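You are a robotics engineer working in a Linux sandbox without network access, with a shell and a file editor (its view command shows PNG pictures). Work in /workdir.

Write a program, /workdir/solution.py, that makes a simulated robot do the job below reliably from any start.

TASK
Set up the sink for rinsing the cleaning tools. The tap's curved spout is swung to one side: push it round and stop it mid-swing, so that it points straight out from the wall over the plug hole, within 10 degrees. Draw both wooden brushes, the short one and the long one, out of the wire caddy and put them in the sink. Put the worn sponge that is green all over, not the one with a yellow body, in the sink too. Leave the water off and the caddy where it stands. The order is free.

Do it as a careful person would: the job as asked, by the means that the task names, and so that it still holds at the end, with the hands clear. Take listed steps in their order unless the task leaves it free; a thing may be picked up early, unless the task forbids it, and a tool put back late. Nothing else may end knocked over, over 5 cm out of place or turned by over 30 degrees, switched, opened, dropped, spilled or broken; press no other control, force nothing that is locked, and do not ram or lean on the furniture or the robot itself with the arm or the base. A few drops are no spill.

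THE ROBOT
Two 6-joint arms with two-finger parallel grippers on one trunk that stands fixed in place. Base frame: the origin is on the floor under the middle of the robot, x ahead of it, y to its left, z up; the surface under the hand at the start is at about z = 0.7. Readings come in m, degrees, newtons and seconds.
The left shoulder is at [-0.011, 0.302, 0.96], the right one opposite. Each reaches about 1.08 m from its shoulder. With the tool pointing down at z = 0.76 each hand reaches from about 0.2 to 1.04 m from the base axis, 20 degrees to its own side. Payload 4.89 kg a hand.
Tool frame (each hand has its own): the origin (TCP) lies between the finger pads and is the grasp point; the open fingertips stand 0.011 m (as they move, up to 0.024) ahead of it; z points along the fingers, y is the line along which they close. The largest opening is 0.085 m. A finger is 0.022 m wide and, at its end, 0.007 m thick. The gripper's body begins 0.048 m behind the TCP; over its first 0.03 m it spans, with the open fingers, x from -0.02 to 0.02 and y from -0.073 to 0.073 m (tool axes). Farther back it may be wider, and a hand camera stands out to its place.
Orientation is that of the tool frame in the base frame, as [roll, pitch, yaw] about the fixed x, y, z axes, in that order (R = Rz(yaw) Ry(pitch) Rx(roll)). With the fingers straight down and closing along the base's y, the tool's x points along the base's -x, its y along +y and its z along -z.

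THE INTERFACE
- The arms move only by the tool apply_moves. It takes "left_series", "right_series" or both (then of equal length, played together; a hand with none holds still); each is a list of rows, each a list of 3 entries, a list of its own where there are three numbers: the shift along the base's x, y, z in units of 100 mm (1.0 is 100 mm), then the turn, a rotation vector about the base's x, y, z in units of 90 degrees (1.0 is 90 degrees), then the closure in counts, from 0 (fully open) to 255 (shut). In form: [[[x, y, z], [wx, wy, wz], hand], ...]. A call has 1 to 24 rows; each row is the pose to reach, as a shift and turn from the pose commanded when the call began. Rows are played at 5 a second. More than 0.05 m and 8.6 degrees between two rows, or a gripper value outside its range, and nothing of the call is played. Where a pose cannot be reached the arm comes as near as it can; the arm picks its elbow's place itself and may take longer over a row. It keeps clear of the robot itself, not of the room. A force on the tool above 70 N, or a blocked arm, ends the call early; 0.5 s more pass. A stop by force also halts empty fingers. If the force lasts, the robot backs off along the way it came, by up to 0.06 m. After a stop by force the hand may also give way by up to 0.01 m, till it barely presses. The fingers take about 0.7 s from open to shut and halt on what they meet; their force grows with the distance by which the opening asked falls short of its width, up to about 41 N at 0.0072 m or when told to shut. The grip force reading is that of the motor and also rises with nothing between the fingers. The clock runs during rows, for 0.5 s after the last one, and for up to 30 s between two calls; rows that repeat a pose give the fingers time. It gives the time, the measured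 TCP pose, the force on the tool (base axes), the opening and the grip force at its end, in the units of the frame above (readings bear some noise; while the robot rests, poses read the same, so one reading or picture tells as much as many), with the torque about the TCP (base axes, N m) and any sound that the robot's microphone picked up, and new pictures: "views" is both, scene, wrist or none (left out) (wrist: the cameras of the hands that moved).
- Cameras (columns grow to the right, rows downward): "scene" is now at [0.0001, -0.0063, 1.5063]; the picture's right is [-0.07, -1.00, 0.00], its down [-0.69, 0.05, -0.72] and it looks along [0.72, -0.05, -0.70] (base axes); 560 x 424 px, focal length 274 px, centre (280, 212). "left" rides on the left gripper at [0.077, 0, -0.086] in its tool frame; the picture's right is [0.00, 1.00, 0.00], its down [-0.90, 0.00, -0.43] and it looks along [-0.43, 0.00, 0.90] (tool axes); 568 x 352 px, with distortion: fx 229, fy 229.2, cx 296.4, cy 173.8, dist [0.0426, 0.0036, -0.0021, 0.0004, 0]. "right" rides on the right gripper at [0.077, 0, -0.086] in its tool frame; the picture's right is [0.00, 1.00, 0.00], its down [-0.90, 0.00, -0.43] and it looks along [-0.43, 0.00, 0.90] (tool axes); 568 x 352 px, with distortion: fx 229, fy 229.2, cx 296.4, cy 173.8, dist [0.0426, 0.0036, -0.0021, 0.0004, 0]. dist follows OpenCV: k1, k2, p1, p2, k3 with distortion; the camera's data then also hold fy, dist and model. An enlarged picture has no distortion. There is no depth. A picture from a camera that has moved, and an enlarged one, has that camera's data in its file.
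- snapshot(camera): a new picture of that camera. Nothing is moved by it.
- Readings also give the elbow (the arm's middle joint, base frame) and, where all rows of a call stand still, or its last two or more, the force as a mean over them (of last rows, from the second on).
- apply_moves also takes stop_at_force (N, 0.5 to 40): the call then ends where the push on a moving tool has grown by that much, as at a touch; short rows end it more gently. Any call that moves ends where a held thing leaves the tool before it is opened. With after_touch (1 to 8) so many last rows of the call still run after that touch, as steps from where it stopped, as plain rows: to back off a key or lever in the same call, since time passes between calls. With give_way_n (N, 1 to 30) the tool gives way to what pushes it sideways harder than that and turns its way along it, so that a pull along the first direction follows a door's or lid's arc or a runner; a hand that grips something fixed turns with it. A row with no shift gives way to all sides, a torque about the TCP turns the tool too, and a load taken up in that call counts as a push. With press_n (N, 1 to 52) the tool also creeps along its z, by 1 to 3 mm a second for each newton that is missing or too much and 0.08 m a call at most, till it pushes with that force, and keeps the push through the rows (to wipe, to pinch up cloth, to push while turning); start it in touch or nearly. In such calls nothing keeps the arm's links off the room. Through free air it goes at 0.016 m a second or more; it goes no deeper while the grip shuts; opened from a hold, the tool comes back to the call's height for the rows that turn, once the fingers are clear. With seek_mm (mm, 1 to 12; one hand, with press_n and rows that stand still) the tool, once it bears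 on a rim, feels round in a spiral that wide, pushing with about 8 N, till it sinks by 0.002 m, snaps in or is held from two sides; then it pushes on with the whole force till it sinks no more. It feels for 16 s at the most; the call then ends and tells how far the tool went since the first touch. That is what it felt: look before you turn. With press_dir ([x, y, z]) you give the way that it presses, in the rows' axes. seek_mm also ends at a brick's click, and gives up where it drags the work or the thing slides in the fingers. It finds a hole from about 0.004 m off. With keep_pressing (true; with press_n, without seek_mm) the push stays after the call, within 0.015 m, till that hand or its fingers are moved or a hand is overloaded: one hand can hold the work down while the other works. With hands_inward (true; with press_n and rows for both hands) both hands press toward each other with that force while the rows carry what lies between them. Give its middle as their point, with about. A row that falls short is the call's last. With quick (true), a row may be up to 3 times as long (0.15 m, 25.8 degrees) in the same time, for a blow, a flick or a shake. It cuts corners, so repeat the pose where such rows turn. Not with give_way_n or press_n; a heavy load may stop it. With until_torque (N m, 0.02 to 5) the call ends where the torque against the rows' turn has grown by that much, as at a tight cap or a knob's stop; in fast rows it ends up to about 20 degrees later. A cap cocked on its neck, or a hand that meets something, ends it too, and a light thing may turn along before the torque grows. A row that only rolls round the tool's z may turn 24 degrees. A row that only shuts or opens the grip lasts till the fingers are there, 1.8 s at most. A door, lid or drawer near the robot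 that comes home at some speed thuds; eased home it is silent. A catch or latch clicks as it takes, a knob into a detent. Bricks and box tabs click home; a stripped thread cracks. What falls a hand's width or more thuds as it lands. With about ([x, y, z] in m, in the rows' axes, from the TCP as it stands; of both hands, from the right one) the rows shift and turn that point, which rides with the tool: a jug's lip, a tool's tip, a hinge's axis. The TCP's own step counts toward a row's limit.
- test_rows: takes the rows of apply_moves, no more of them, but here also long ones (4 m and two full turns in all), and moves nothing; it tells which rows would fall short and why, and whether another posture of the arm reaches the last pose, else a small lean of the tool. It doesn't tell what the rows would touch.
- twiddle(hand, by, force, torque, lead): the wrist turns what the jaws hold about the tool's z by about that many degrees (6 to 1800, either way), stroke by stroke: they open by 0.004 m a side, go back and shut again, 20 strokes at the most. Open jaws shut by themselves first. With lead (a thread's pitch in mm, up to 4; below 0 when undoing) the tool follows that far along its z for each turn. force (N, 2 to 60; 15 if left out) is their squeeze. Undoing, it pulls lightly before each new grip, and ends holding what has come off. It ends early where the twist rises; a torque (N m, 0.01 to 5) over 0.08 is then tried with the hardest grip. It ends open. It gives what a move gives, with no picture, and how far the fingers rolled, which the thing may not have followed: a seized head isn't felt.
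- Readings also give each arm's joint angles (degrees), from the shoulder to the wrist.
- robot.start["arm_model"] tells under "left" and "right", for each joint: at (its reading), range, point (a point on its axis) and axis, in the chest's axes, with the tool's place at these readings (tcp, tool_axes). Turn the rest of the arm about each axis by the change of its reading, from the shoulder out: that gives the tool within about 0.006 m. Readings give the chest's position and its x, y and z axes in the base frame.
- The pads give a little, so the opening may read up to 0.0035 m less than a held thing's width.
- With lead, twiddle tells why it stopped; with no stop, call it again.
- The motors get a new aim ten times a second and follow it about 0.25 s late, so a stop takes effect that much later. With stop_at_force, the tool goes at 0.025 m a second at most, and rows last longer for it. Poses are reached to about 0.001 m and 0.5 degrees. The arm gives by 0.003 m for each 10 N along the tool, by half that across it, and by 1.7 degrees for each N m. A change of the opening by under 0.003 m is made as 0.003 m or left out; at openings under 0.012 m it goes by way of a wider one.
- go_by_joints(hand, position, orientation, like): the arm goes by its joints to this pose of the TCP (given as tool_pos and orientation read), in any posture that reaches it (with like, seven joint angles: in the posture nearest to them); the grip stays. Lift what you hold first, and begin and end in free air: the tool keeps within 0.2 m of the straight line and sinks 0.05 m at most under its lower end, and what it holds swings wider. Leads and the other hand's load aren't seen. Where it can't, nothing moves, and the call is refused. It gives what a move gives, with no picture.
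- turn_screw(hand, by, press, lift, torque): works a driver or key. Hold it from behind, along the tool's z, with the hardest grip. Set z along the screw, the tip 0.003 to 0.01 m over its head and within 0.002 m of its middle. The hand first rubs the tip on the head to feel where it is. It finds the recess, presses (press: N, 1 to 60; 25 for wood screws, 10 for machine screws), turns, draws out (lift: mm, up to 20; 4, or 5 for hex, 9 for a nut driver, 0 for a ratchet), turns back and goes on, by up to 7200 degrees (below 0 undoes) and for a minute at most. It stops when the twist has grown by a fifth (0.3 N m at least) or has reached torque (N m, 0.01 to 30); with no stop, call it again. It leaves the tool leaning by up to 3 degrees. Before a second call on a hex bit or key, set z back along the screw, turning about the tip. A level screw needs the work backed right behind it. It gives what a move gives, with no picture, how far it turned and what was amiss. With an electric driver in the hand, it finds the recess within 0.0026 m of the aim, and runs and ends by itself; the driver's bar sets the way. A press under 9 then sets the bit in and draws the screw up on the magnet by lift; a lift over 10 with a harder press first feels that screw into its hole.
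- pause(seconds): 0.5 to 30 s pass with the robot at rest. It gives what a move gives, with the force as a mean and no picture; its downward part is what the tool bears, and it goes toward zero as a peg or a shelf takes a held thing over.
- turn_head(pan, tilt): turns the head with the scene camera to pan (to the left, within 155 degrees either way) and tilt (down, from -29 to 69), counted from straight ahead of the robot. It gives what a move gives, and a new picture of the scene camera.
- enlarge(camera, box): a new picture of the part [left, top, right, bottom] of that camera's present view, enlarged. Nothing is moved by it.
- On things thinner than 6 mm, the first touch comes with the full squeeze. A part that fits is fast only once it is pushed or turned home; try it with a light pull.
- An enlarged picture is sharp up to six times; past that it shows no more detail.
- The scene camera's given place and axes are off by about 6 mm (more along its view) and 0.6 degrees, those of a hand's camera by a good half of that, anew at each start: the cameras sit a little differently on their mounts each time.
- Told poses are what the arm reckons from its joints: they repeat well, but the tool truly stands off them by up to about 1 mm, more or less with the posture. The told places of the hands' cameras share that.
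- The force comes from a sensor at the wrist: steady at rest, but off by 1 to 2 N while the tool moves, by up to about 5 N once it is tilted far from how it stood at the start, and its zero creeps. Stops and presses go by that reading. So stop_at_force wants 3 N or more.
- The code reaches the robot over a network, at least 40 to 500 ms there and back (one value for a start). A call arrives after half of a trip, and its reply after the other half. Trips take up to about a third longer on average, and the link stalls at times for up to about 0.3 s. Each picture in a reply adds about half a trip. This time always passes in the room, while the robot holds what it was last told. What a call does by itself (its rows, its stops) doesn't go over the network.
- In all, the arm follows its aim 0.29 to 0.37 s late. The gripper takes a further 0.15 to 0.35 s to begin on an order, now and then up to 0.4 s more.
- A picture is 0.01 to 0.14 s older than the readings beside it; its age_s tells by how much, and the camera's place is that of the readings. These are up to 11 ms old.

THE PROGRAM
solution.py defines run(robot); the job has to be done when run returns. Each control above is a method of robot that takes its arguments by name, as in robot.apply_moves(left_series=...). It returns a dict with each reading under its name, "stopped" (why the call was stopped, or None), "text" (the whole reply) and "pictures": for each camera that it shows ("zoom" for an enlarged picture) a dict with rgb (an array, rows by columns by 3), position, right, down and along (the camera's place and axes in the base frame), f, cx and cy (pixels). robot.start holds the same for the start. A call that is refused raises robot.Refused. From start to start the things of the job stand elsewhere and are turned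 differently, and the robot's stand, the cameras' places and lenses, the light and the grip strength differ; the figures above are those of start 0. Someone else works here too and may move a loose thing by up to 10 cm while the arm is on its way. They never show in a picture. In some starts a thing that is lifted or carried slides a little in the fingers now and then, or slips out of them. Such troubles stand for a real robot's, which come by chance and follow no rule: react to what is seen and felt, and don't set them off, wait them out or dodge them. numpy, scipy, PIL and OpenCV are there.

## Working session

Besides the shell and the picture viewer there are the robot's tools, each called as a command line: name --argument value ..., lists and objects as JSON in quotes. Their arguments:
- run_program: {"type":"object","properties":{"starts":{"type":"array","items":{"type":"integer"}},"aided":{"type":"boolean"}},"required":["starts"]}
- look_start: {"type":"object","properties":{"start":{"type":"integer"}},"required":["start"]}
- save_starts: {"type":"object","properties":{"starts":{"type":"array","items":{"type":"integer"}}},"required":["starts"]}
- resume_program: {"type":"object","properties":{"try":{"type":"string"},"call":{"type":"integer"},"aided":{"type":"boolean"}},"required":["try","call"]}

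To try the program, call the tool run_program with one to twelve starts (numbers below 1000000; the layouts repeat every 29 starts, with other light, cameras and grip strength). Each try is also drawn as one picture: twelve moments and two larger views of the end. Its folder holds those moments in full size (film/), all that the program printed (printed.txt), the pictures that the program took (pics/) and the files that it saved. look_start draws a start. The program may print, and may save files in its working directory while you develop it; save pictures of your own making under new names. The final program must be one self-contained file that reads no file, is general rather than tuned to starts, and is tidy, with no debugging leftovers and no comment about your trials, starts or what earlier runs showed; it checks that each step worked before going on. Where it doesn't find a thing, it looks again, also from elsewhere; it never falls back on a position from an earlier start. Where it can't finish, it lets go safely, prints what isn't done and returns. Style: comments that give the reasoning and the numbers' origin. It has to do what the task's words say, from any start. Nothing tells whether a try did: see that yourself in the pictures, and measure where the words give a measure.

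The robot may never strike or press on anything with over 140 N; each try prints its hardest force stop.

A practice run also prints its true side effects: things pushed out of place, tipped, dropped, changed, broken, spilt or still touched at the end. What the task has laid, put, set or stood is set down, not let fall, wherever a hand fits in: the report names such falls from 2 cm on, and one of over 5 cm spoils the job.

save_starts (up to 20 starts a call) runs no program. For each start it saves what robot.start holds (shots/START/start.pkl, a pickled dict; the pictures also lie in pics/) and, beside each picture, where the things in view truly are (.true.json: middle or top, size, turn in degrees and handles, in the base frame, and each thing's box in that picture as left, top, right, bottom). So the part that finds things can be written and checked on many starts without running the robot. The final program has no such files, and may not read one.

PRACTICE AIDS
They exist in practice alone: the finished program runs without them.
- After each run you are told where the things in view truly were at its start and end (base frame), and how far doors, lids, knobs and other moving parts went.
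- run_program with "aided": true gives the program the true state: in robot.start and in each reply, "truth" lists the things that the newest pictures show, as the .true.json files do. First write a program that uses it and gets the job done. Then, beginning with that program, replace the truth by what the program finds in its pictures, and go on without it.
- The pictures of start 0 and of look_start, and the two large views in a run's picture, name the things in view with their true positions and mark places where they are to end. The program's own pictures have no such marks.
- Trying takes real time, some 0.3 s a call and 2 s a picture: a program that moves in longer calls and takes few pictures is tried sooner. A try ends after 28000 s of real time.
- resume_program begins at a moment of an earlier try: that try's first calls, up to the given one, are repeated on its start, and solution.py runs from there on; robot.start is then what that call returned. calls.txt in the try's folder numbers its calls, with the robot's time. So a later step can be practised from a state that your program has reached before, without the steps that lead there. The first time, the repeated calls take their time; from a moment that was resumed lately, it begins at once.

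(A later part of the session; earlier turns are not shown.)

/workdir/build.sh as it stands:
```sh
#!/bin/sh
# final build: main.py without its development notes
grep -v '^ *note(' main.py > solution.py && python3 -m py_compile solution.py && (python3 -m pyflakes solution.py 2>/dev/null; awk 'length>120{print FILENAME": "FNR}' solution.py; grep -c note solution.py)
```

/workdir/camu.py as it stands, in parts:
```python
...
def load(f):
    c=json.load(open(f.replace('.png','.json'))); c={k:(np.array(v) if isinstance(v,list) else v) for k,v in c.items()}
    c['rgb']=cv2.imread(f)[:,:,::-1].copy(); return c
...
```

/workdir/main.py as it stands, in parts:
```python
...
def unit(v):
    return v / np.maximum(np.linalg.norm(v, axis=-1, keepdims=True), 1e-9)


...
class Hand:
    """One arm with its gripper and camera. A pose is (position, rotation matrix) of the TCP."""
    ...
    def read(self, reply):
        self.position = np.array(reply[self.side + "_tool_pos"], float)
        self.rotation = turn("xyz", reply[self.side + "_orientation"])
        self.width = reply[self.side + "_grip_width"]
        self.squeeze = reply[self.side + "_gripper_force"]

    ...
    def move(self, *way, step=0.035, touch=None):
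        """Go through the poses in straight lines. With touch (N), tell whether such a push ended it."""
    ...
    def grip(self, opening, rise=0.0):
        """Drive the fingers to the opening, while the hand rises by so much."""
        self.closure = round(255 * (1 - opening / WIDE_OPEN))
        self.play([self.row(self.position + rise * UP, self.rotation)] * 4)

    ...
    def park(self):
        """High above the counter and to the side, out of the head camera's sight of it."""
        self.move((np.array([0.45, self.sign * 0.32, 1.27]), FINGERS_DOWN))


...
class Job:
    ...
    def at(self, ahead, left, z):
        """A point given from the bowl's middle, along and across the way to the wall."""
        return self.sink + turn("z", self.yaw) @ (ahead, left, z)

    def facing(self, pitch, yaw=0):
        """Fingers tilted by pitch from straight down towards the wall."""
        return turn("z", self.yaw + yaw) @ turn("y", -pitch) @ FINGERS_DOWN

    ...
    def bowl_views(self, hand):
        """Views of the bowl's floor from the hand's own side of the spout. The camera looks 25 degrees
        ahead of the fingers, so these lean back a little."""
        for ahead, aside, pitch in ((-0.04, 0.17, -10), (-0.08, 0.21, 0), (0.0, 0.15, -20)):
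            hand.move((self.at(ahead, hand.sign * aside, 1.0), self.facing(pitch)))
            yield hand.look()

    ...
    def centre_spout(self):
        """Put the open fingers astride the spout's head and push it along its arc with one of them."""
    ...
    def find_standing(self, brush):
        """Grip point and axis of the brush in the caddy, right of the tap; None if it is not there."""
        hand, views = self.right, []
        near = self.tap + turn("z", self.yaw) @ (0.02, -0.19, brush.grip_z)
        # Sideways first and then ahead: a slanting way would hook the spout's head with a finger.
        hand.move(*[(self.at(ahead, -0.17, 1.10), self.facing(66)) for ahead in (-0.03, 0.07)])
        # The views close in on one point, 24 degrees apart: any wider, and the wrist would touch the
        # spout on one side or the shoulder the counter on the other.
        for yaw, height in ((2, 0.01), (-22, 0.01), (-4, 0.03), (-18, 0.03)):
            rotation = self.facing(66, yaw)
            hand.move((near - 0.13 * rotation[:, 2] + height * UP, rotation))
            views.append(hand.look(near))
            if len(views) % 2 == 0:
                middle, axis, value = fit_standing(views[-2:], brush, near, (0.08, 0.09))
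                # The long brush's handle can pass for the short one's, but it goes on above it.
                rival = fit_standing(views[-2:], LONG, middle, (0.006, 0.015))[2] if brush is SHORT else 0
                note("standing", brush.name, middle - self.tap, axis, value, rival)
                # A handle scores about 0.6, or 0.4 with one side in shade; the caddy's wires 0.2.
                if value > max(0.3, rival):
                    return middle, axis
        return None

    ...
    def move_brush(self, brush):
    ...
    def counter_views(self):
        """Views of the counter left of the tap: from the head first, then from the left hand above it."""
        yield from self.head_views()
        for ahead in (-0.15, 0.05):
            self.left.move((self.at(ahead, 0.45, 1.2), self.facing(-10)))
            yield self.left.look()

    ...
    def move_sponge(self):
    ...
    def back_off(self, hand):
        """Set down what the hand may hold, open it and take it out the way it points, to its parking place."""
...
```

```bash
cd /workdir && ls shots | head -50 | tr '\n' ' '; python3 - <<'EOF'
import json,glob,collections
c=collections.Counter()
for s in range(29):
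    fs=glob.glob(f'shots/{s}/pics/*scene.true.json') or glob.glob(f'shots/{s}/**/*.true.json',recursive=True)
    if not fs: print(s,'none'); continue
    d=json.load(open(fs[0])); d=d if isinstance(d,list) else d.get('things',d)
    b=[t for t in d if t['name']=='sink bowl']; sp=[t for t in d if 'worn' in t['name']]
    print(s, b[0].get('top') or b[0].get('centre') if b else None, b[0].get('yaw') if b else None, sp[0].get('centre') if sp else None, sp[0].get('yaw') if sp else None)
EOF
grep -n "note(" main.py
```

```text
0 1 10 11 12 13 14 15 16 17 18 19 2 20 21 22 23 24 25 26 27 28 29 3 30 31 32 33 34 35 36 37 38 39 4 5 6 7 8 9 0 [0.513, -0.135, 0.7] -90.0 [0.437, 0.335, 0.916] None
1 [0.513, -0.185, 0.7] -90.0 [0.398, 0.29, 0.916] None
2 [0.513, -0.185, 0.7] -90.0 [0.635, 0.289, 0.916] None
3 [0.513, -0.135, 0.7] -90.0 [0.401, 0.345, 0.916] None
4 [0.513, -0.135, 0.7] -90.0 [0.507, 0.35, 0.916] None
5 [0.513, -0.085, 0.7] -90.0 [0.376, 0.393, 0.916] None
6 [0.513, -0.135, 0.7] -90.0 [0.323, 0.334, 0.916] None
7 [0.513, -0.135, 0.7] -90.0 [0.701, 0.323, 0.916] None
8 [0.513, -0.135, 0.7] -90.0 [0.572, 0.31, 0.916] None
9 [0.513, -0.085, 0.7] -90.0 [0.581, 0.384, 0.916] None
10 [0.513, -0.135, 0.7] -90.0 [0.361, 0.332, 0.916] None
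11 [0.513, -0.085, 0.7] -90.0 [0.587, 0.4, 0.916] None
12 [0.513, -0.085, 0.7] -90.0 [0.299, 0.414, 0.916] None
13 [0.513, -0.135, 0.7] -90.0 [0.329, 0.318, 0.916] None
14 [0.513, -0.135, 0.7] -90.0 [0.297, 0.357, 0.916] None
15 [0.513, -0.085, 0.7] -90.0 [0.467, 0.403, 0.916] None
16 [0.513, -0.135, 0.7] -90.0 [0.62, 0.328, 0.916] None
17 [0.513, -0.085, 0.7] -90.0 [0.419, 0.367, 0.916] None
18 [0.513, -0.135, 0.7] -90.0 [0.481, 0.338, 0.916] None
19 [0.513, -0.085, 0.7] -90.0 [0.601, 0.385, 0.916] None
20 [0.513, -0.135, 0.7] -90.0 [0.294, 0.324, 0.916] None
21 [0.563, -0.085, 0.7] -90.0 [0.455, 0.395, 0.916] None
22 [0.513, -0.135, 0.7] -90.0 [0.632, 0.319, 0.916] None
23 [0.563, -0.085, 0.7] -90.0 [0.754, 0.363, 0.917] None
24 [0.513, -0.185, 0.7] -90.0 [0.32, 0.266, 0.916] None
25 [0.513, -0.135, 0.7] -90.0 [0.712, 0.34, 0.916] None
26 [0.513, -0.085, 0.7] -90.0 [0.427, 0.405, 0.916] None
27 [0.563, -0.085, 0.7] -90.0 [0.479, 0.389, 0.916] None
28 [0.513, -0.185, 0.7] -90.0 [0.606, 0.265, 0.916] None
432:            note("lens", self.side, lens * 1000, value, self.cast)
485:            note("sink", self.sink, self.yaw, value)
503:                note("tap", foot, angle, value)
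555:                note("standing", brush.name, middle - self.tap, axis, value, rival)
573:        note("check", seen - middle, value)
580:        note("grip", hand.width, hand.squeeze)
590:        note("drawn", hand.width, hand.squeeze)
604:        note("down", "T", hand.position, hand.width, hand.squeeze)
614:            note("lying", middle, value)
652:            note("spot", fits)
700:            note("sponge", back, middle, yaw, value, moved, rotation[2], spin)
724:            note("released", lying, hanging)
736:            note("in sink", fits)
755:            note("grip", hand.width, hand.squeeze)
757:            note("lifted", hand.width, hand.squeeze)
795:                note("TROUBLE", reason)
```

```bash
cd /workdir && cp main.py main_v6.py && python3 - <<'EOF'
s=open('main.py').read()
old='''        # Sideways first and then ahead: a slanting way would hook the spout's head with a finger.
        hand.move(*[(self.at(ahead, -0.17, 1.10), self.facing(66)) for ahead in (-0.03, 0.07)])
'''
new='''        # First sideways, 0.04 in front of the spout's head, then ahead: a straight way would hook it with a
        # finger. Further back or further out, this corner would turn the shoulder into the counter.
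        hand.move(*[(self.at(ahead, left, 1.10), self.facing(66)) for ahead, left in ((0, -0.13), (0.07, -0.17))])
'''
assert old in s
open('main.py','w').write(s.replace(old,new))
EOF
./build.sh
cat > dry.py <<'EOF'
"""Kinematic dry run: every branch's poses under errors of the sink's estimate; prints the least shoulder angle per step."""
import sys, json, glob, itertools, collections, numpy as np, inspect
import solution as S
from scipy.spatial.transform import Rotation as Rot
worst=collections.defaultdict(lambda:(99,None))
class Fake:
    class Refused(Exception): pass
    def __init__(s):
        s.st={}
        for side,y in(('left',0.32),('right',-0.32)):
            s.st.update({side+'_tool_pos':np.array([.45,y,1.27]),side+'_orientation':[180,0,180],side+'_grip_width':0.085,side+'_gripper_force':0})
        s.start=dict(s.st); s.obj=0.016
    def apply_moves(s,**k):
        side='left' if 'left_series' in k else 'right'; r=k[side+'_series'][-1]
        s.st[side+'_tool_pos']=s.st[side+'_tool_pos']+np.array(r[0])/10
        s.st[side+'_orientation']=(Rot.from_rotvec(np.array(r[1])*90,degrees=True)*Rot.from_euler('xyz',s.st[side+'_orientation'],degrees=True)).as_euler('xyz',degrees=True)
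        w=0.085*(1-r[2]/255); s.st[side+'_grip_width']=max(w,s.obj if w<0.04 else 0); s.st[side+'_gripper_force']=10
        return dict(s.st,stopped=None)
orig=S.Hand.shoulder_angle
def spy(self,p,r):
    a=orig(self,p,r); f=sys._getframe(1); names=[]
    while f: names.append((f.f_code.co_name,f.f_lineno)); f=f.f_back
    if any(n=='move' for n,_ in names):
        key=(self.side,)+[n for n in names if n[0] not in('move','<genexpr>','shift')][0]
        if a<worst[key][0]: worst[key]=(a,case)
        return max(a,-20)
    return a
S.Hand.shoulder_angle=spy
S.Hand.look=lambda self,at=None:None
for (sx,sy),yaw,dy in itertools.product([(0.513,-0.085),(0.513,-0.135),(0.513,-0.185),(0.563,-0.085)],(-2,0,2),(-0.01,0.01)):
    case=(sx,sy,yaw,dy)
    f=Fake(); j=S.Job(f); j.yaw=yaw; j.sink=np.array([sx,sy+2*dy,0]); tap=np.array([sx+0.257,sy+dy,0])
    seq=iter([(tap,50,0),(tap,50,0),(tap,50,1),(tap,0,0),(tap,0,0),(tap,0,1)]+[(tap,0,1)]*9)
    S.fit_tap=lambda *a:next(seq)
    j.centre_spout()
    for b,off in((S.SHORT,(-0.008,-0.18)),(S.LONG,(0.04,-0.175))):
      for lean in(-0.25,0,0.25):
        n=[0]
        def fs(views,brush,near,slack):
            if brush is not b: return near,S.UP,0
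            n[0]+=1
            return tap+(off[0],off[1],b.grip_z),S.unit(np.array([0.05,lean,1])),0 if n[0]==1 else 1
        S.fit_standing=fs; f.obj=2*b.radius
        q=iter([0,0,1]); S.fit_lying=lambda *a:(np.zeros(3),0,next(q))
        j.move_brush(b)
    j.right.grip(0); j.back_off(j.right)
    for v in j.bowl_views(j.left): pass
    j.head_views=lambda:iter(())
    j.left.park()
    for v in j.counter_views(): pass
    j.left.park()
for k,v in sorted(worst.items(),key=lambda kv:kv[1][0])[:14]: print(k,round(v[0],1),v[1])
EOF
python3 dry.py
```

```text
0
('right', 'bowl_views', 472) -20.1 (0.513, -0.185, 2, -0.01)
('right', 'lower_into_bowl', 592) -20.1 (0.513, -0.185, 2, -0.01)
('right', 'find_standing', 542) -18.0 (0.513, -0.185, 2, -0.01)
('right', 'find_standing', 547) -18.0 (0.513, -0.185, 2, -0.01)
('right', 'lower_into_bowl', 596) -17.7 (0.513, -0.185, 2, -0.01)
('right', 'lower_into_bowl', 597) -17.7 (0.513, -0.185, 2, -0.01)
('right', 'move_brush', 625) -17.7 (0.513, -0.185, 2, -0.01)
('right', 'draw', 585) -17.6 (0.513, -0.185, 2, -0.01)
('right', 'draw', 568) -17.6 (0.513, -0.185, 2, -0.01)
('left', 'counter_views', 636) -16.5 (0.513, -0.085, -2, 0.01)
('right', 'draw', 573) -16.0 (0.513, -0.185, 2, -0.01)
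('right', 'draw', 584) -13.9 (0.513, -0.185, 2, -0.01)
('right', 'measure_spout', 497) -13.8 (0.513, -0.185, 2, -0.01)
('right', 'centre_spout', 523) -12.9 (0.513, -0.185, 2, -0.01)
```

```bash
cd /workdir && grep -h '^sink' runs/0*/log.txt | awk '{print $(NF-1)}' | sort -n | uniq -c; cat > dry2.py <<'EOF'
import itertools, numpy as np, sys
src=open('dry.py').read().split('for (sx,sy),yaw,dy')[0]
exec(src)
rng=np.random.default_rng(0); bad=0; n=0; lows=[]
for i in range(500):
    sx,sy=[(0.513,-0.085),(0.513,-0.135),(0.513,-0.185),(0.563,-0.085)][rng.integers(4)]
    m=np.array([sx+rng.uniform(-0.225,0.205),sy+rng.uniform(0.44,0.505),0.915]); yaw=rng.uniform(-90,90)
    case=(sx,sy,np.round(m,3).tolist(),round(yaw)); worst.clear()
    f=Fake(); f.obj=0.046; j=S.Job(f); j.yaw=rng.uniform(-1,1); j.sink=np.array([sx,sy,0])
    j.spot_sponge=lambda:iter([(m,yaw)])
    S.fit_sponge=lambda v,near,floor,slack:(m,yaw,0.2 if floor in(S.COUNTER_Z,S.BOWL_Z) else 0)
    j.sponge_in_bowl=lambda:bool([v for v in j.bowl_views(j.left)]) or True
    try:
        j.move_sponge(); j.left.park()
        k,v=min(worst.items(),key=lambda kv:kv[1][0]); lows.append(v[0])
        if v[0]<-20: print(k,round(v[0],1),case)
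    except S.Trouble as t: print('TROUBLE',t,case)
print(np.percentile(lows,[0,1,5,25,50]))
EOF
time python3 dry2.py
```

```text
      1 -1.5
      1 -1
     22 -0.5
     34 0
     11 0.5
[-17.73982585 -17.30031854 -15.81238171  -9.63331938  -5.20559024]
real	0m41.710s
user	0m41.873s
sys	0m0.032s
```

run_program --starts '[580,581,582,583,584,585,586,587,588,589,590,591]' --aided false

```text
start 580: the program ran to its end; ended at 266 s after 153 calls; force stops 0; side effects: none; picture: runs/020_start580/film.png
truly, at the start (base frame, m): tap spout middle [0.708, -0.207, 1.193], turned to 50.0 degrees (shut 0.0, open 55.0); wooden dish brush middle [0.81, -0.31, 1.03], turned 146.0 degrees; sink bowl top [0.513, -0.135, 0.7], turned -90.0 degrees; coconut fibre pot brush middle [0.762, -0.315, 1.004], turned 130.0 degrees; worn stained sponge middle [0.437, 0.335, 0.916]
truly, at the end (base frame, m): tap spout middle [0.673, -0.131, 1.193], turned to -0.6 degrees (shut 0.0, open 55.0); wooden dish brush middle [0.466, -0.254, 0.721], turned 179.0 degrees; sink bowl top [0.513, -0.135, 0.7], turned -90.0 degrees; coconut fibre pot brush middle [0.483, -0.353, 0.732], turned 57.0 degrees; worn stained sponge middle [0.475, 0.028, 0.716]; dish cloth middle [0.383, 0.522, 0.912], its own corners [[0.352, 0.561, 0.901], [0.326, 0.47, 0.901], [0.456, 0.45, 0.901], [0.478, 0.655, 0.904]], 32% lying open; soap pump middle [0.79, -0.423, 1.051], slid to -0.0 (shut 0.0, open 0.011); tap lever middle [0.782, -0.22, 1.033], turned to 0.0 degrees (shut 0.0, open 18.0); pump collar middle [0.797, -0.423, 0.985], turned -90.0 degrees; tap heat hub middle [0.77, -0.195, 0.997], turned to -0.0 degrees (shut 0.0, open 70.0); clip jaw middle [0.722, -0.385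, 0.923], turned to -0.0 degrees (shut -20.0, open 24.0)
truly, parts that move: tap spout turns from 0 (shut) to 55 (open) degrees: 50 at the start, -0.6 to 50 on the way, -0.6 at the end; soap pump slides from 0 (shut) to 11 (open) mm: -0 at the start, -0 to -0 on the way, -0 at the end; tap lever turns from 0 (shut) to 18 (open) degrees: 0 at the start, 0 to 0 on the way, 0 at the end; tap heat hub turns from 0 (shut) to 70 (open) degrees: -0 at the start, -0 to -0 on the way, -0 at the end; clip jaw turns from -20 (shut) to 24 (open) degrees: -0 at the start, -0 to -0 on the way, -0 at the end; right sink cupboard door turns from 0 (shut) to 108 (open) degrees: 0 at the start, 0 to 0 on the way, 0 at the end; dishwasher program dial turns from 0 (shut) to 240 (open) degrees: 0 at the start, 0 to 0 on the way, 0 at the end; left sink cupboard door turns from 0 (shut) to 108 (open) degrees: 0 at the start, 0 to 0 on the way, 0 at the end

start 581: the program ran to its end; ended at 183 s after 95 calls; force stops 0; side effects: none; picture: runs/020_start581/film.png
truly, at the start (base frame, m): tap spout middle [0.708, -0.257, 1.193], turned to 50.0 degrees (shut 0.0, open 55.0); wooden dish brush middle [0.81, -0.36, 1.03], turned 146.0 degrees; sink bowl top [0.513, -0.185, 0.7], turned -90.0 degrees; coconut fibre pot brush middle [0.762, -0.365, 1.004], turned 130.0 degrees; worn stained sponge middle [0.398, 0.29, 0.916]; soap pump middle [0.791, -0.474, 1.051], slid to -0.0 (shut 0.0, open 0.011); tap lever middle [0.782, -0.27, 1.033], turned to 0.0 degrees (shut 0.0, open 18.0)
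truly, at the end (base frame, m): tap spout middle [0.673, -0.182, 1.193], turned to -0.2 degrees (shut 0.0, open 55.0); wooden dish brush middle [0.469, -0.307, 0.721], turned -180.0 degrees; sink bowl top [0.513, -0.185, 0.7], turned -90.0 degrees; coconut fibre pot brush middle [0.488, -0.402, 0.732], turned 54.0 degrees; worn stained sponge middle [0.477, -0.026, 0.716]; dish cloth middle [0.383, 0.472, 0.912], its own corners [[0.352, 0.511, 0.901], [0.326, 0.42, 0.901], [0.456, 0.4, 0.901], [0.478, 0.605, 0.904]], 32% lying open; tap lever middle [0.782, -0.27, 1.033], turned to 0.0 degrees (shut 0.0, open 18.0); tap heat hub middle [0.77, -0.245, 0.997], turned to -0.0 degrees (shut 0.0, open 70.0); soap pump middle [0.791, -0.473, 1.051], slid to -0.0 (shut 0.0, open 0.011)
truly, parts that move: tap spout turns from 0 (shut) to 55 (open) degrees: 50 at the start, -0.2 to 50 on the way, -0.2 at the end; soap pump slides from 0 (shut) to 11 (open) mm: -0 at the start, -0 to -0 on the way, -0 at the end; tap lever turns from 0 (shut) to 18 (open) degrees: 0 at the start, 0 to 0 on the way, 0 at the end; tap heat hub turns from 0 (shut) to 70 (open) degrees: -0 at the start, -0 to -0 on the way, -0 at the end; clip jaw turns from -20 (shut) to 24 (open) degrees: -0 at the start, -0 to -0 on the way, -0 at the end; right sink cupboard door turns from 0 (shut) to 108 (open) degrees: 0 at the start, 0 to 0 on the way, 0 at the end; dishwasher program dial turns from 0 (shut) to 240 (open) degrees: 0 at the start, 0 to 0 on the way, 0 at the end; left sink cupboard door turns from 0 (shut) to 108 (open) degrees: 0 at the start, 0 to 0 on the way, 0 at the end

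start 582: the program ran to its end; ended at 202 s after 96 calls; force stops 0; side effects: none; picture: runs/020_start582/film.png
truly, at the start (base frame, m): tap spout middle [0.708, -0.257, 1.193], turned to 50.0 degrees (shut 0.0, open 55.0); wooden dish brush middle [0.81, -0.36, 1.03], turned 146.0 degrees; sink bowl top [0.513, -0.185, 0.7], turned -90.0 degrees; coconut fibre pot brush middle [0.762, -0.365, 1.004], turned 130.0 degrees; worn stained sponge middle [0.635, 0.289, 0.916]
truly, at the end (base frame, m): tap spout middle [0.673, -0.182, 1.193], turned to 0.1 degrees (shut 0.0, open 55.0); wooden dish brush middle [0.468, -0.307, 0.721], turned 179.0 degrees; sink bowl top [0.513, -0.185, 0.7], turned -90.0 degrees; coconut fibre pot brush middle [0.486, -0.402, 0.732], turned 54.0 degrees; worn stained sponge middle [0.475, -0.021, 0.716]; dish cloth middle [0.383, 0.472, 0.912], its own corners [[0.352, 0.511, 0.901], [0.326, 0.42, 0.901], [0.456, 0.4, 0.901], [0.478, 0.605, 0.904]], 32% lying open; tap lever middle [0.782, -0.27, 1.033], turned to 0.0 degrees (shut 0.0, open 18.0); tap heat hub middle [0.77, -0.245, 0.997], turned to -0.0 degrees (shut 0.0, open 70.0); soap pump middle [0.791, -0.473, 1.051], slid to -0.0 (shut 0.0, open 0.011)
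truly, parts that move: tap spout turns from 0 (shut) to 55 (open) degrees: 50 at the start, 0.1 to 50 on the way, 0.1 at the end; tap lever turns from 0 (shut) to 18 (open) degrees: 0 at the start, 0 to 0 on the way, 0 at the end; soap pump slides from 0 (shut) to 11 (open) mm: -0 at the start, -0 to -0 on the way, -0 at the end; tap heat hub turns from 0 (shut) to 70 (open) degrees: -0 at the start, -0 to -0 on the way, -0 at the end; clip jaw turns from -20 (shut) to 24 (open) degrees: -0 at the start, -0 to -0 on the way, -0 at the end; right sink cupboard door turns from 0 (shut) to 108 (open) degrees: 0 at the start, 0 to 0 on the way, 0 at the end; dishwasher wall switch turns from -10 (shut) to 10 (open) degrees: 10 at the start, 10 to 10 on the way, 10 at the end; left sink cupboard door turns from 0 (shut) to 108 (open) degrees: 0 at the start, 0 to 0 on the way, 0 at the end

start 583: the program ran to its end; ended at 181 s after 96 calls; force stops 0; side effects: none; picture: runs/020_start583/film.png
truly, at the start (base frame, m): tap spout middle [0.708, -0.207, 1.193], turned to 50.0 degrees (shut 0.0, open 55.0); wooden dish brush middle [0.81, -0.31, 1.03], turned 146.0 degrees; sink bowl top [0.513, -0.135, 0.7], turned -90.0 degrees; coconut fibre pot brush middle [0.762, -0.315, 1.004], turned 130.0 degrees; worn stained sponge middle [0.401, 0.345, 0.916]
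truly, at the end (base frame, m): tap spout middle [0.673, -0.131, 1.193], turned to -0.6 degrees (shut 0.0, open 55.0); wooden dish brush middle [0.463, -0.254, 0.721], turned 179.0 degrees; sink bowl top [0.513, -0.135, 0.7], turned -90.0 degrees; coconut fibre pot brush middle [0.482, -0.347, 0.732], turned 50.0 degrees; worn stained sponge middle [0.467, 0.022, 0.716]; dish cloth middle [0.383, 0.522, 0.912], its own corners [[0.352, 0.561, 0.901], [0.326, 0.47, 0.901], [0.456, 0.45, 0.901], [0.478, 0.655, 0.904]], 32% lying open; soap pump middle [0.791, -0.423, 1.051], slid to -0.0 (shut 0.0, open 0.011); tap lever middle [0.782, -0.22, 1.033], turned to 0.0 degrees (shut 0.0, open 18.0); pump collar middle [0.798, -0.424, 0.985], turned -91.0 degrees; tap heat hub middle [0.77, -0.195, 0.997], turned to -0.0 degrees (shut 0.0, open 70.0); clip jaw middle [0.722, -0.384, 0.924], turned to -0.0 degrees (shut -20.0, open 24.0)
truly, parts that move: tap spout turns from 0 (shut) to 55 (open) degrees: 50 at the start, -0.6 to 50 on the way, -0.6 at the end; soap pump slides from 0 (shut) to 11 (open) mm: -0 at the start, -0 to -0 on the way, -0 at the end; tap lever turns from 0 (shut) to 18 (open) degrees: 0 at the start, 0 to 0 on the way, 0 at the end; tap heat hub turns from 0 (shut) to 70 (open) degrees: -0 at the start, -0 to -0 on the way, -0 at the end; clip jaw turns from -20 (shut) to 24 (open) degrees: -0 at the start, -0 to -0 on the way, -0 at the end; right sink cupboard door turns from 0 (shut) to 108 (open) degrees: 0 at the start, 0 to 0 on the way, 0 at the end; dishwasher program dial turns from 0 (shut) to 240 (open) degrees: 0 at the start, 0 to 0 on the way, 0 at the end; left sink cupboard door turns from 0 (shut) to 108 (open) degrees: 0 at the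 start, 0 to 0 on the way, 0 at the end

start 584: the program ran to its end; ended at 180 s after 95 calls; force stops 0; side effects: none; picture: runs/020_start584/film.png
truly, at the start (base frame, m): tap spout middle [0.708, -0.207, 1.193], turned to 50.0 degrees (shut 0.0, open 55.0); wooden dish brush middle [0.81, -0.31, 1.03], turned 146.0 degrees; sink bowl top [0.513, -0.135, 0.7], turned -90.0 degrees; coconut fibre pot brush middle [0.762, -0.315, 1.004], turned 130.0 degrees; worn stained sponge middle [0.507, 0.35, 0.916]; soap pump middle [0.791, -0.424, 1.051], slid to -0.0 (shut 0.0, open 0.011)
truly, at the end (base frame, m): tap spout middle [0.673, -0.131, 1.193], turned to -0.5 degrees (shut 0.0, open 55.0); wooden dish brush middle [0.465, -0.252, 0.721], turned 179.0 degrees; sink bowl top [0.513, -0.135, 0.7], turned -90.0 degrees; coconut fibre pot brush middle [0.479, -0.353, 0.732], turned 56.0 degrees; worn stained sponge middle [0.479, 0.03, 0.716]; dish cloth middle [0.383, 0.522, 0.912], its own corners [[0.352, 0.561, 0.901], [0.326, 0.47, 0.901], [0.456, 0.45, 0.901], [0.478, 0.655, 0.904]], 32% lying open; soap pump middle [0.79, -0.423, 1.051], slid to -0.0 (shut 0.0, open 0.011); tap lever middle [0.782, -0.22, 1.033], turned to 0.0 degrees (shut 0.0, open 18.0); pump collar middle [0.797, -0.423, 0.985], turned -90.0 degrees; tap heat hub middle [0.77, -0.195, 0.997], turned to -0.0 degrees (shut 0.0, open 70.0); clip jaw middle [0.722, -0.384, 0.923], turned to -0.0 degrees (shut -20.0, open 24.0)
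truly, parts that move: tap spout turns from 0 (shut) to 55 (open) degrees: 50 at the start, -0.5 to 50 on the way, -0.5 at the end; soap pump slides from 0 (shut) to 11 (open) mm: -0 at the start, -0 to -0 on the way, -0 at the end; tap lever turns from 0 (shut) to 18 (open) degrees: 0 at the start, 0 to 0 on the way, 0 at the end; tap heat hub turns from 0 (shut) to 70 (open) degrees: -0 at the start, -0 to -0 on the way, -0 at the end; clip jaw turns from -20 (shut) to 24 (open) degrees: -0 at the start, -0 to -0 on the way, -0 at the end; right sink cupboard door turns from 0 (shut) to 108 (open) degrees: 0 at the start, 0 to 0 on the way, 0 at the end; dishwasher wall switch turns from -10 (shut) to 10 (open) degrees: 10 at the start, 10 to 10 on the way, 10 at the end; left sink cupboard door turns from 0 (shut) to 108 (open) degrees: 0 at the start, 0 to 0 on the way, 0 at the end

start 585: the program ran to its end; ended at 191 s after 96 calls; force stops 0; side effects: none; picture: runs/020_start585/film.png
truly, at the start (base frame, m): tap spout middle [0.708, -0.157, 1.193], turned to 50.0 degrees (shut 0.0, open 55.0); wooden dish brush middle [0.81, -0.26, 1.03], turned 146.0 degrees; sink bowl top [0.513, -0.085, 0.7], turned -90.0 degrees; coconut fibre pot brush middle [0.762, -0.265, 1.004], turned 130.0 degrees; worn stained sponge middle [0.376, 0.393, 0.916]
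truly, at the end (base frame, m): tap spout middle [0.673, -0.083, 1.193], turned to 0.2 degrees (shut 0.0, open 55.0); wooden dish brush middle [0.466, -0.21, 0.721], turned 178.0 degrees; sink bowl top [0.513, -0.085, 0.7], turned -90.0 degrees; coconut fibre pot brush middle [0.485, -0.305, 0.732], turned 55.0 degrees; worn stained sponge middle [0.472, 0.07, 0.716]; soap pump middle [0.79, -0.374, 1.051], slid to -0.0 (shut 0.0, open 0.011); pump collar middle [0.798, -0.374, 0.985], turned -90.0 degrees; tap lever middle [0.782, -0.17, 1.033], turned to 0.0 degrees (shut 0.0, open 18.0); clip jaw middle [0.722, -0.335, 0.923], turned to -0.0 degrees (shut -20.0, open 24.0); dish cloth middle [0.383, 0.572, 0.912], its own corners [[0.352, 0.611, 0.901], [0.326, 0.52, 0.901], [0.456, 0.5, 0.901], [0.478, 0.705, 0.904]], 32% lying open; wire hanging clip middle [0.746, -0.334, 0.935], turned -90.0 degrees
truly, parts that move: tap spout turns from 0 (shut) to 55 (open) degrees: 50 at the start, 0.2 to 50 on the way, 0.2 at the end; soap pump slides from 0 (shut) to 11 (open) mm: -0 at the start, -0 to -0 on the way, -0 at the end; tap lever turns from 0 (shut) to 18 (open) degrees: 0 at the start, 0 to 0 on the way, 0 at the end; tap heat hub turns from 0 (shut) to 70 (open) degrees: -0 at the start, -0 to -0 on the way, -0 at the end; clip jaw turns from -20 (shut) to 24 (open) degrees: -0 at the start, -0 to -0 on the way, -0 at the end; right sink cupboard door turns from 0 (shut) to 108 (open) degrees: 0 at the start, 0 to 0 on the way, 0 at the end; dishwasher program dial turns from 0 (shut) to 240 (open) degrees: 0 at the start, 0 to 0 on the way, 0 at the end; left sink cupboard door turns from 0 (shut) to 108 (open) degrees: 0 at the start, 0 to 0 on the way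, 0 at the end

start 586: the program ran to its end; ended at 210 s after 96 calls; force stops 0; side effects: none; picture: runs/020_start586/film.png
truly, at the start (base frame, m): tap spout middle [0.708, -0.207, 1.193], turned to 50.0 degrees (shut 0.0, open 55.0); wooden dish brush middle [0.81, -0.31, 1.03], turned 146.0 degrees; sink bowl top [0.513, -0.135, 0.7], turned -90.0 degrees; coconut fibre pot brush middle [0.762, -0.315, 1.004], turned 130.0 degrees; worn stained sponge middle [0.323, 0.334, 0.916]; soap pump middle [0.791, -0.424, 1.051], slid to -0.0 (shut 0.0, open 0.011)
truly, at the end (base frame, m): tap spout middle [0.673, -0.132, 1.193], turned to -0.2 degrees (shut 0.0, open 55.0); wooden dish brush middle [0.467, -0.257, 0.721], turned 178.0 degrees; sink bowl top [0.513, -0.135, 0.7], turned -90.0 degrees; coconut fibre pot brush middle [0.485, -0.351, 0.732], turned 52.0 degrees; worn stained sponge middle [0.476, 0.028, 0.716]; dish cloth middle [0.383, 0.522, 0.912], its own corners [[0.352, 0.561, 0.901], [0.326, 0.47, 0.901], [0.456, 0.45, 0.901], [0.478, 0.655, 0.904]], 32% lying open; soap pump middle [0.791, -0.423, 1.051], slid to -0.0 (shut 0.0, open 0.011); tap lever middle [0.782, -0.22, 1.033], turned to 0.0 degrees (shut 0.0, open 18.0); pump collar middle [0.798, -0.424, 0.985], turned -91.0 degrees; tap heat hub middle [0.77, -0.195, 0.997], turned to -0.0 degrees (shut 0.0, open 70.0); clip jaw middle [0.722, -0.384, 0.924], turned to -0.0 degrees (shut -20.0, open 24.0)
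truly, parts that move: tap spout turns from 0 (shut) to 55 (open) degrees: 50 at the start, -0.2 to 50 on the way, -0.2 at the end; soap pump slides from 0 (shut) to 11 (open) mm: -0 at the start, -0 to -0 on the way, -0 at the end; tap lever turns from 0 (shut) to 18 (open) degrees: 0 at the start, 0 to 0 on the way, 0 at the end; tap heat hub turns from 0 (shut) to 70 (open) degrees: -0 at the start, -0 to -0 on the way, -0 at the end; clip jaw turns from -20 (shut) to 24 (open) degrees: -0 at the start, -0 to -0 on the way, -0 at the end; right sink cupboard door turns from 0 (shut) to 108 (open) degrees: 0 at the start, 0 to 0 on the way, 0 at the end; dishwasher program dial turns from 0 (shut) to 240 (open) degrees: 0 at the start, 0 to 0 on the way, 0 at the end; left sink cupboard door turns from 0 (shut) to 108 (open) degrees: 0 at the start, 0 to 0 on the way, 0 at the end

start 587: the program ran to its end; ended at 192 s after 99 calls; force stops 0; side effects: none; picture: runs/020_start587/film.png
truly, at the start (base frame, m): tap spout middle [0.708, -0.207, 1.193], turned to 50.0 degrees (shut 0.0, open 55.0); wooden dish brush middle [0.81, -0.31, 1.03], turned 146.0 degrees; sink bowl top [0.513, -0.135, 0.7], turned -90.0 degrees; coconut fibre pot brush middle [0.762, -0.315, 1.004], turned 130.0 degrees; worn stained sponge middle [0.701, 0.323, 0.916]
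truly, at the end (base frame, m): tap spout middle [0.673, -0.133, 1.193], turned to 0.5 degrees (shut 0.0, open 55.0); wooden dish brush middle [0.464, -0.257, 0.721], turned -180.0 degrees; sink bowl top [0.513, -0.135, 0.7], turned -90.0 degrees; coconut fibre pot brush middle [0.483, -0.353, 0.732], turned 55.0 degrees; worn stained sponge middle [0.474, 0.027, 0.716]; dish cloth middle [0.383, 0.522, 0.912], its own corners [[0.352, 0.561, 0.901], [0.326, 0.47, 0.901], [0.456, 0.45, 0.901], [0.478, 0.655, 0.904]], 32% lying open; soap pump middle [0.789, -0.423, 1.051], slid to -0.0 (shut 0.0, open 0.011); tap lever middle [0.782, -0.22, 1.033], turned to 0.0 degrees (shut 0.0, open 18.0); pump collar middle [0.797, -0.424, 0.985], turned -89.0 degrees; tap heat hub middle [0.77, -0.195, 0.997], turned to -0.0 degrees (shut 0.0, open 70.0); clip jaw middle [0.722, -0.385, 0.923], turned to -0.0 degrees (shut -20.0, open 24.0)
truly, parts that move: tap spout turns from 0 (shut) to 55 (open) degrees: 50 at the start, 0.5 to 50 on the way, 0.5 at the end; soap pump slides from 0 (shut) to 11 (open) mm: -0 at the start, -0 to -0 on the way, -0 at the end; tap lever turns from 0 (shut) to 18 (open) degrees: 0 at the start, 0 to 0 on the way, 0 at the end; tap heat hub turns from 0 (shut) to 70 (open) degrees: -0 at the start, -0 to -0 on the way, -0 at the end; clip jaw turns from -20 (shut) to 24 (open) degrees: -0 at the start, -0 to -0 on the way, -0 at the end; right sink cupboard door turns from 0 (shut) to 108 (open) degrees: 0 at the start, 0 to 0 on the way, 0 at the end; dishwasher wall switch turns from -10 (shut) to 10 (open) degrees: 10 at the start, 10 to 10 on the way, 10 at the end; left sink cupboard door turns from 0 (shut) to 108 (open) degrees: 0 at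 the start, 0 to 0 on the way, 0 at the end

start 588: the program ran to its end; ended at 173 s after 95 calls; force stops 0; side effects: none; picture: runs/020_start588/film.png
truly, at the start (base frame, m): tap spout middle [0.708, -0.207, 1.193], turned to 50.0 degrees (shut 0.0, open 55.0); wooden dish brush middle [0.81, -0.31, 1.03], turned 146.0 degrees; sink bowl top [0.513, -0.135, 0.7], turned -90.0 degrees; coconut fibre pot brush middle [0.762, -0.315, 1.004], turned 130.0 degrees; worn stained sponge middle [0.572, 0.31, 0.916]
truly, at the end (base frame, m): tap spout middle [0.673, -0.132, 1.193], turned to -0.2 degrees (shut 0.0, open 55.0); wooden dish brush middle [0.465, -0.253, 0.721], turned -180.0 degrees; sink bowl top [0.513, -0.135, 0.7], turned -90.0 degrees; coconut fibre pot brush middle [0.486, -0.352, 0.732], turned 52.0 degrees; worn stained sponge middle [0.478, 0.029, 0.716]; dish cloth middle [0.383, 0.522, 0.912], its own corners [[0.352, 0.561, 0.901], [0.326, 0.47, 0.901], [0.456, 0.45, 0.901], [0.478, 0.655, 0.904]], 32% lying open; soap pump middle [0.791, -0.424, 1.051], slid to -0.0 (shut 0.0, open 0.011); tap lever middle [0.782, -0.22, 1.033], turned to 0.0 degrees (shut 0.0, open 18.0); pump collar middle [0.798, -0.424, 0.985], turned -91.0 degrees; tap heat hub middle [0.77, -0.195, 0.997], turned to -0.0 degrees (shut 0.0, open 70.0); clip jaw middle [0.722, -0.384, 0.924], turned to -0.0 degrees (shut -20.0, open 24.0)
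truly, parts that move: tap spout turns from 0 (shut) to 55 (open) degrees: 50 at the start, -0.2 to 50 on the way, -0.2 at the end; soap pump slides from 0 (shut) to 11 (open) mm: -0 at the start, -0 to -0 on the way, -0 at the end; tap lever turns from 0 (shut) to 18 (open) degrees: 0 at the start, 0 to 0 on the way, 0 at the end; tap heat hub turns from 0 (shut) to 70 (open) degrees: -0 at the start, -0 to -0 on the way, -0 at the end; clip jaw turns from -20 (shut) to 24 (open) degrees: -0 at the start, -0 to -0 on the way, -0 at the end; right sink cupboard door turns from 0 (shut) to 108 (open) degrees: 0 at the start, 0 to 0 on the way, 0 at the end; dishwasher wall switch turns from -10 (shut) to 10 (open) degrees: 10 at the start, 10 to 10 on the way, 10 at the end; left sink cupboard door turns from 0 (shut) to 108 (open) degrees: 0 at the start, 0 to 0 on the way, 0 at the end

start 589: the program ran to its end; ended at 174 s after 95 calls; force stops 0; side effects: none; picture: runs/020_start589/film.png
truly, at the start (base frame, m): tap spout middle [0.708, -0.157, 1.193], turned to 50.0 degrees (shut 0.0, open 55.0); wooden dish brush middle [0.81, -0.26, 1.03], turned 146.0 degrees; sink bowl top [0.513, -0.085, 0.7], turned -90.0 degrees; coconut fibre pot brush middle [0.762, -0.265, 1.004], turned 130.0 degrees; worn stained sponge middle [0.581, 0.384, 0.916]
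truly, at the end (base frame, m): tap spout middle [0.673, -0.082, 1.193], turned to -0.4 degrees (shut 0.0, open 55.0); wooden dish brush middle [0.466, -0.206, 0.721], turned 178.0 degrees; sink bowl top [0.513, -0.085, 0.7], turned -90.0 degrees; coconut fibre pot brush middle [0.485, -0.303, 0.732], turned 54.0 degrees; worn stained sponge middle [0.483, 0.078, 0.716]; soap pump middle [0.791, -0.374, 1.051], slid to -0.0 (shut 0.0, open 0.011); pump collar middle [0.798, -0.374, 0.985], turned -91.0 degrees; tap lever middle [0.782, -0.17, 1.033], turned to 0.0 degrees (shut 0.0, open 18.0); clip jaw middle [0.722, -0.334, 0.924], turned to -0.0 degrees (shut -20.0, open 24.0); dish cloth middle [0.383, 0.572, 0.912], its own corners [[0.352, 0.611, 0.901], [0.326, 0.52, 0.901], [0.456, 0.5, 0.901], [0.478, 0.705, 0.904]], 32% lying open
truly, parts that move: tap spout turns from 0 (shut) to 55 (open) degrees: 50 at the start, -0.4 to 50 on the way, -0.4 at the end; soap pump slides from 0 (shut) to 11 (open) mm: -0 at the start, -0 to -0 on the way, -0 at the end; tap lever turns from 0 (shut) to 18 (open) degrees: 0 at the start, 0 to 0 on the way, 0 at the end; tap heat hub turns from 0 (shut) to 70 (open) degrees: -0 at the start, -0 to -0 on the way, -0 at the end; clip jaw turns from -20 (shut) to 24 (open) degrees: -0 at the start, -0 to -0 on the way, -0 at the end; right sink cupboard door turns from 0 (shut) to 108 (open) degrees: 0 at the start, 0 to 0 on the way, 0 at the end; dishwasher wall switch turns from -10 (shut) to 10 (open) degrees: 10 at the start, 10 to 10 on the way, 10 at the end; left sink cupboard door turns from 0 (shut) to 108 (open) degrees: 0 at the start, 0 to 0 on the way, 0 at the end

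start 590: the program ran to its end; ended at 179 s after 96 calls; force stops 0; side effects: none; picture: runs/020_start590/film.png
truly, at the start (base frame, m): tap spout middle [0.708, -0.207, 1.193], turned to 50.0 degrees (shut 0.0, open 55.0); wooden dish brush middle [0.81, -0.31, 1.03], turned 146.0 degrees; sink bowl top [0.513, -0.135, 0.7], turned -90.0 degrees; coconut fibre pot brush middle [0.762, -0.315, 1.004], turned 130.0 degrees; worn stained sponge middle [0.361, 0.332, 0.916]; soap pump middle [0.791, -0.424, 1.051], slid to -0.0 (shut 0.0, open 0.011)
truly, at the end (base frame, m): tap spout middle [0.673, -0.133, 1.193], turned to 0.2 degrees (shut 0.0, open 55.0); wooden dish brush middle [0.467, -0.256, 0.721], turned 179.0 degrees; sink bowl top [0.513, -0.135, 0.7], turned -90.0 degrees; coconut fibre pot brush middle [0.487, -0.355, 0.732], turned 55.0 degrees; worn stained sponge middle [0.477, 0.029, 0.716]; dish cloth middle [0.383, 0.522, 0.912], its own corners [[0.352, 0.561, 0.901], [0.326, 0.47, 0.901], [0.456, 0.45, 0.901], [0.478, 0.655, 0.904]], 32% lying open; soap pump middle [0.791, -0.424, 1.051], slid to -0.0 (shut 0.0, open 0.011); tap lever middle [0.782, -0.22, 1.033], turned to 0.0 degrees (shut 0.0, open 18.0); pump collar middle [0.798, -0.424, 0.985], turned -91.0 degrees; tap heat hub middle [0.77, -0.195, 0.997], turned to -0.0 degrees (shut 0.0, open 70.0); clip jaw middle [0.723, -0.384, 0.924], turned to -0.0 degrees (shut -20.0, open 24.0)
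truly, parts that move: tap spout turns from 0 (shut) to 55 (open) degrees: 50 at the start, 0.2 to 50 on the way, 0.2 at the end; soap pump slides from 0 (shut) to 11 (open) mm: -0 at the start, -0 to -0 on the way, -0 at the end; tap lever turns from 0 (shut) to 18 (open) degrees: 0 at the start, 0 to 0 on the way, 0 at the end; tap heat hub turns from 0 (shut) to 70 (open) degrees: -0 at the start, -0 to -0 on the way, -0 at the end; clip jaw turns from -20 (shut) to 24 (open) degrees: -0 at the start, -0 to -0 on the way, -0 at the end; right sink cupboard door turns from 0 (shut) to 108 (open) degrees: 0 at the start, 0 to 0 on the way, 0 at the end; dishwasher program dial turns from 0 (shut) to 240 (open) degrees: 0 at the start, 0 to 0 on the way, 0 at the end; left sink cupboard door turns from 0 (shut) to 108 (open) degrees: 0 at the start, 0 to 0 on the way, 0 at the end

start 591: the program ran to its end; ended at 178 s after 96 calls; force stops 0; side effects: none; picture: runs/020_start591/film.png
truly, at the start (base frame, m): tap spout middle [0.708, -0.157, 1.193], turned to 50.0 degrees (shut 0.0, open 55.0); wooden dish brush middle [0.81, -0.26, 1.03], turned 146.0 degrees; sink bowl top [0.513, -0.085, 0.7], turned -90.0 degrees; coconut fibre pot brush middle [0.762, -0.265, 1.004], turned 130.0 degrees; worn stained sponge middle [0.587, 0.4, 0.916]; tap lever middle [0.782, -0.17, 1.033], turned to 0.0 degrees (shut 0.0, open 18.0)
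truly, at the end (base frame, m): tap spout middle [0.673, -0.085, 1.193], turned to 1.4 degrees (shut 0.0, open 55.0); wooden dish brush middle [0.467, -0.213, 0.721], turned -179.0 degrees; sink bowl top [0.513, -0.085, 0.7], turned -90.0 degrees; coconut fibre pot brush middle [0.489, -0.309, 0.732], turned 55.0 degrees; worn stained sponge middle [0.466, 0.063, 0.716]; soap pump middle [0.791, -0.374, 1.051], slid to -0.0 (shut 0.0, open 0.011); pump collar middle [0.798, -0.374, 0.985], turned -91.0 degrees; tap lever middle [0.782, -0.17, 1.033], turned to 0.0 degrees (shut 0.0, open 18.0); dish cloth middle [0.383, 0.572, 0.912], its own corners [[0.352, 0.611, 0.901], [0.326, 0.52, 0.901], [0.456, 0.5, 0.901], [0.478, 0.705, 0.904]], 32% lying open
truly, parts that move: tap spout turns from 0 (shut) to 55 (open) degrees: 50 at the start, 1.4 to 50 on the way, 1.4 at the end; tap lever turns from 0 (shut) to 18 (open) degrees: 0 at the start, 0 to 0 on the way, 0 at the end; soap pump slides from 0 (shut) to 11 (open) mm: -0 at the start, -0 to -0 on the way, -0 at the end; tap heat hub turns from 0 (shut) to 70 (open) degrees: -0 at the start, -0 to -0 on the way, -0 at the end; clip jaw turns from -20 (shut) to 24 (open) degrees: -0 at the start, -0 to -0 on the way, -0 at the end; right sink cupboard door turns from 0 (shut) to 108 (open) degrees: 0 at the start, 0 to 0 on the way, 0 at the end; dishwasher wall switch turns from -10 (shut) to 10 (open) degrees: 10 at the start, 10 to 10 on the way, 10 at the end; left sink cupboard door turns from 0 (shut) to 108 (open) degrees: 0 at the start, 0 to 0 on the way, 0 at the end
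```

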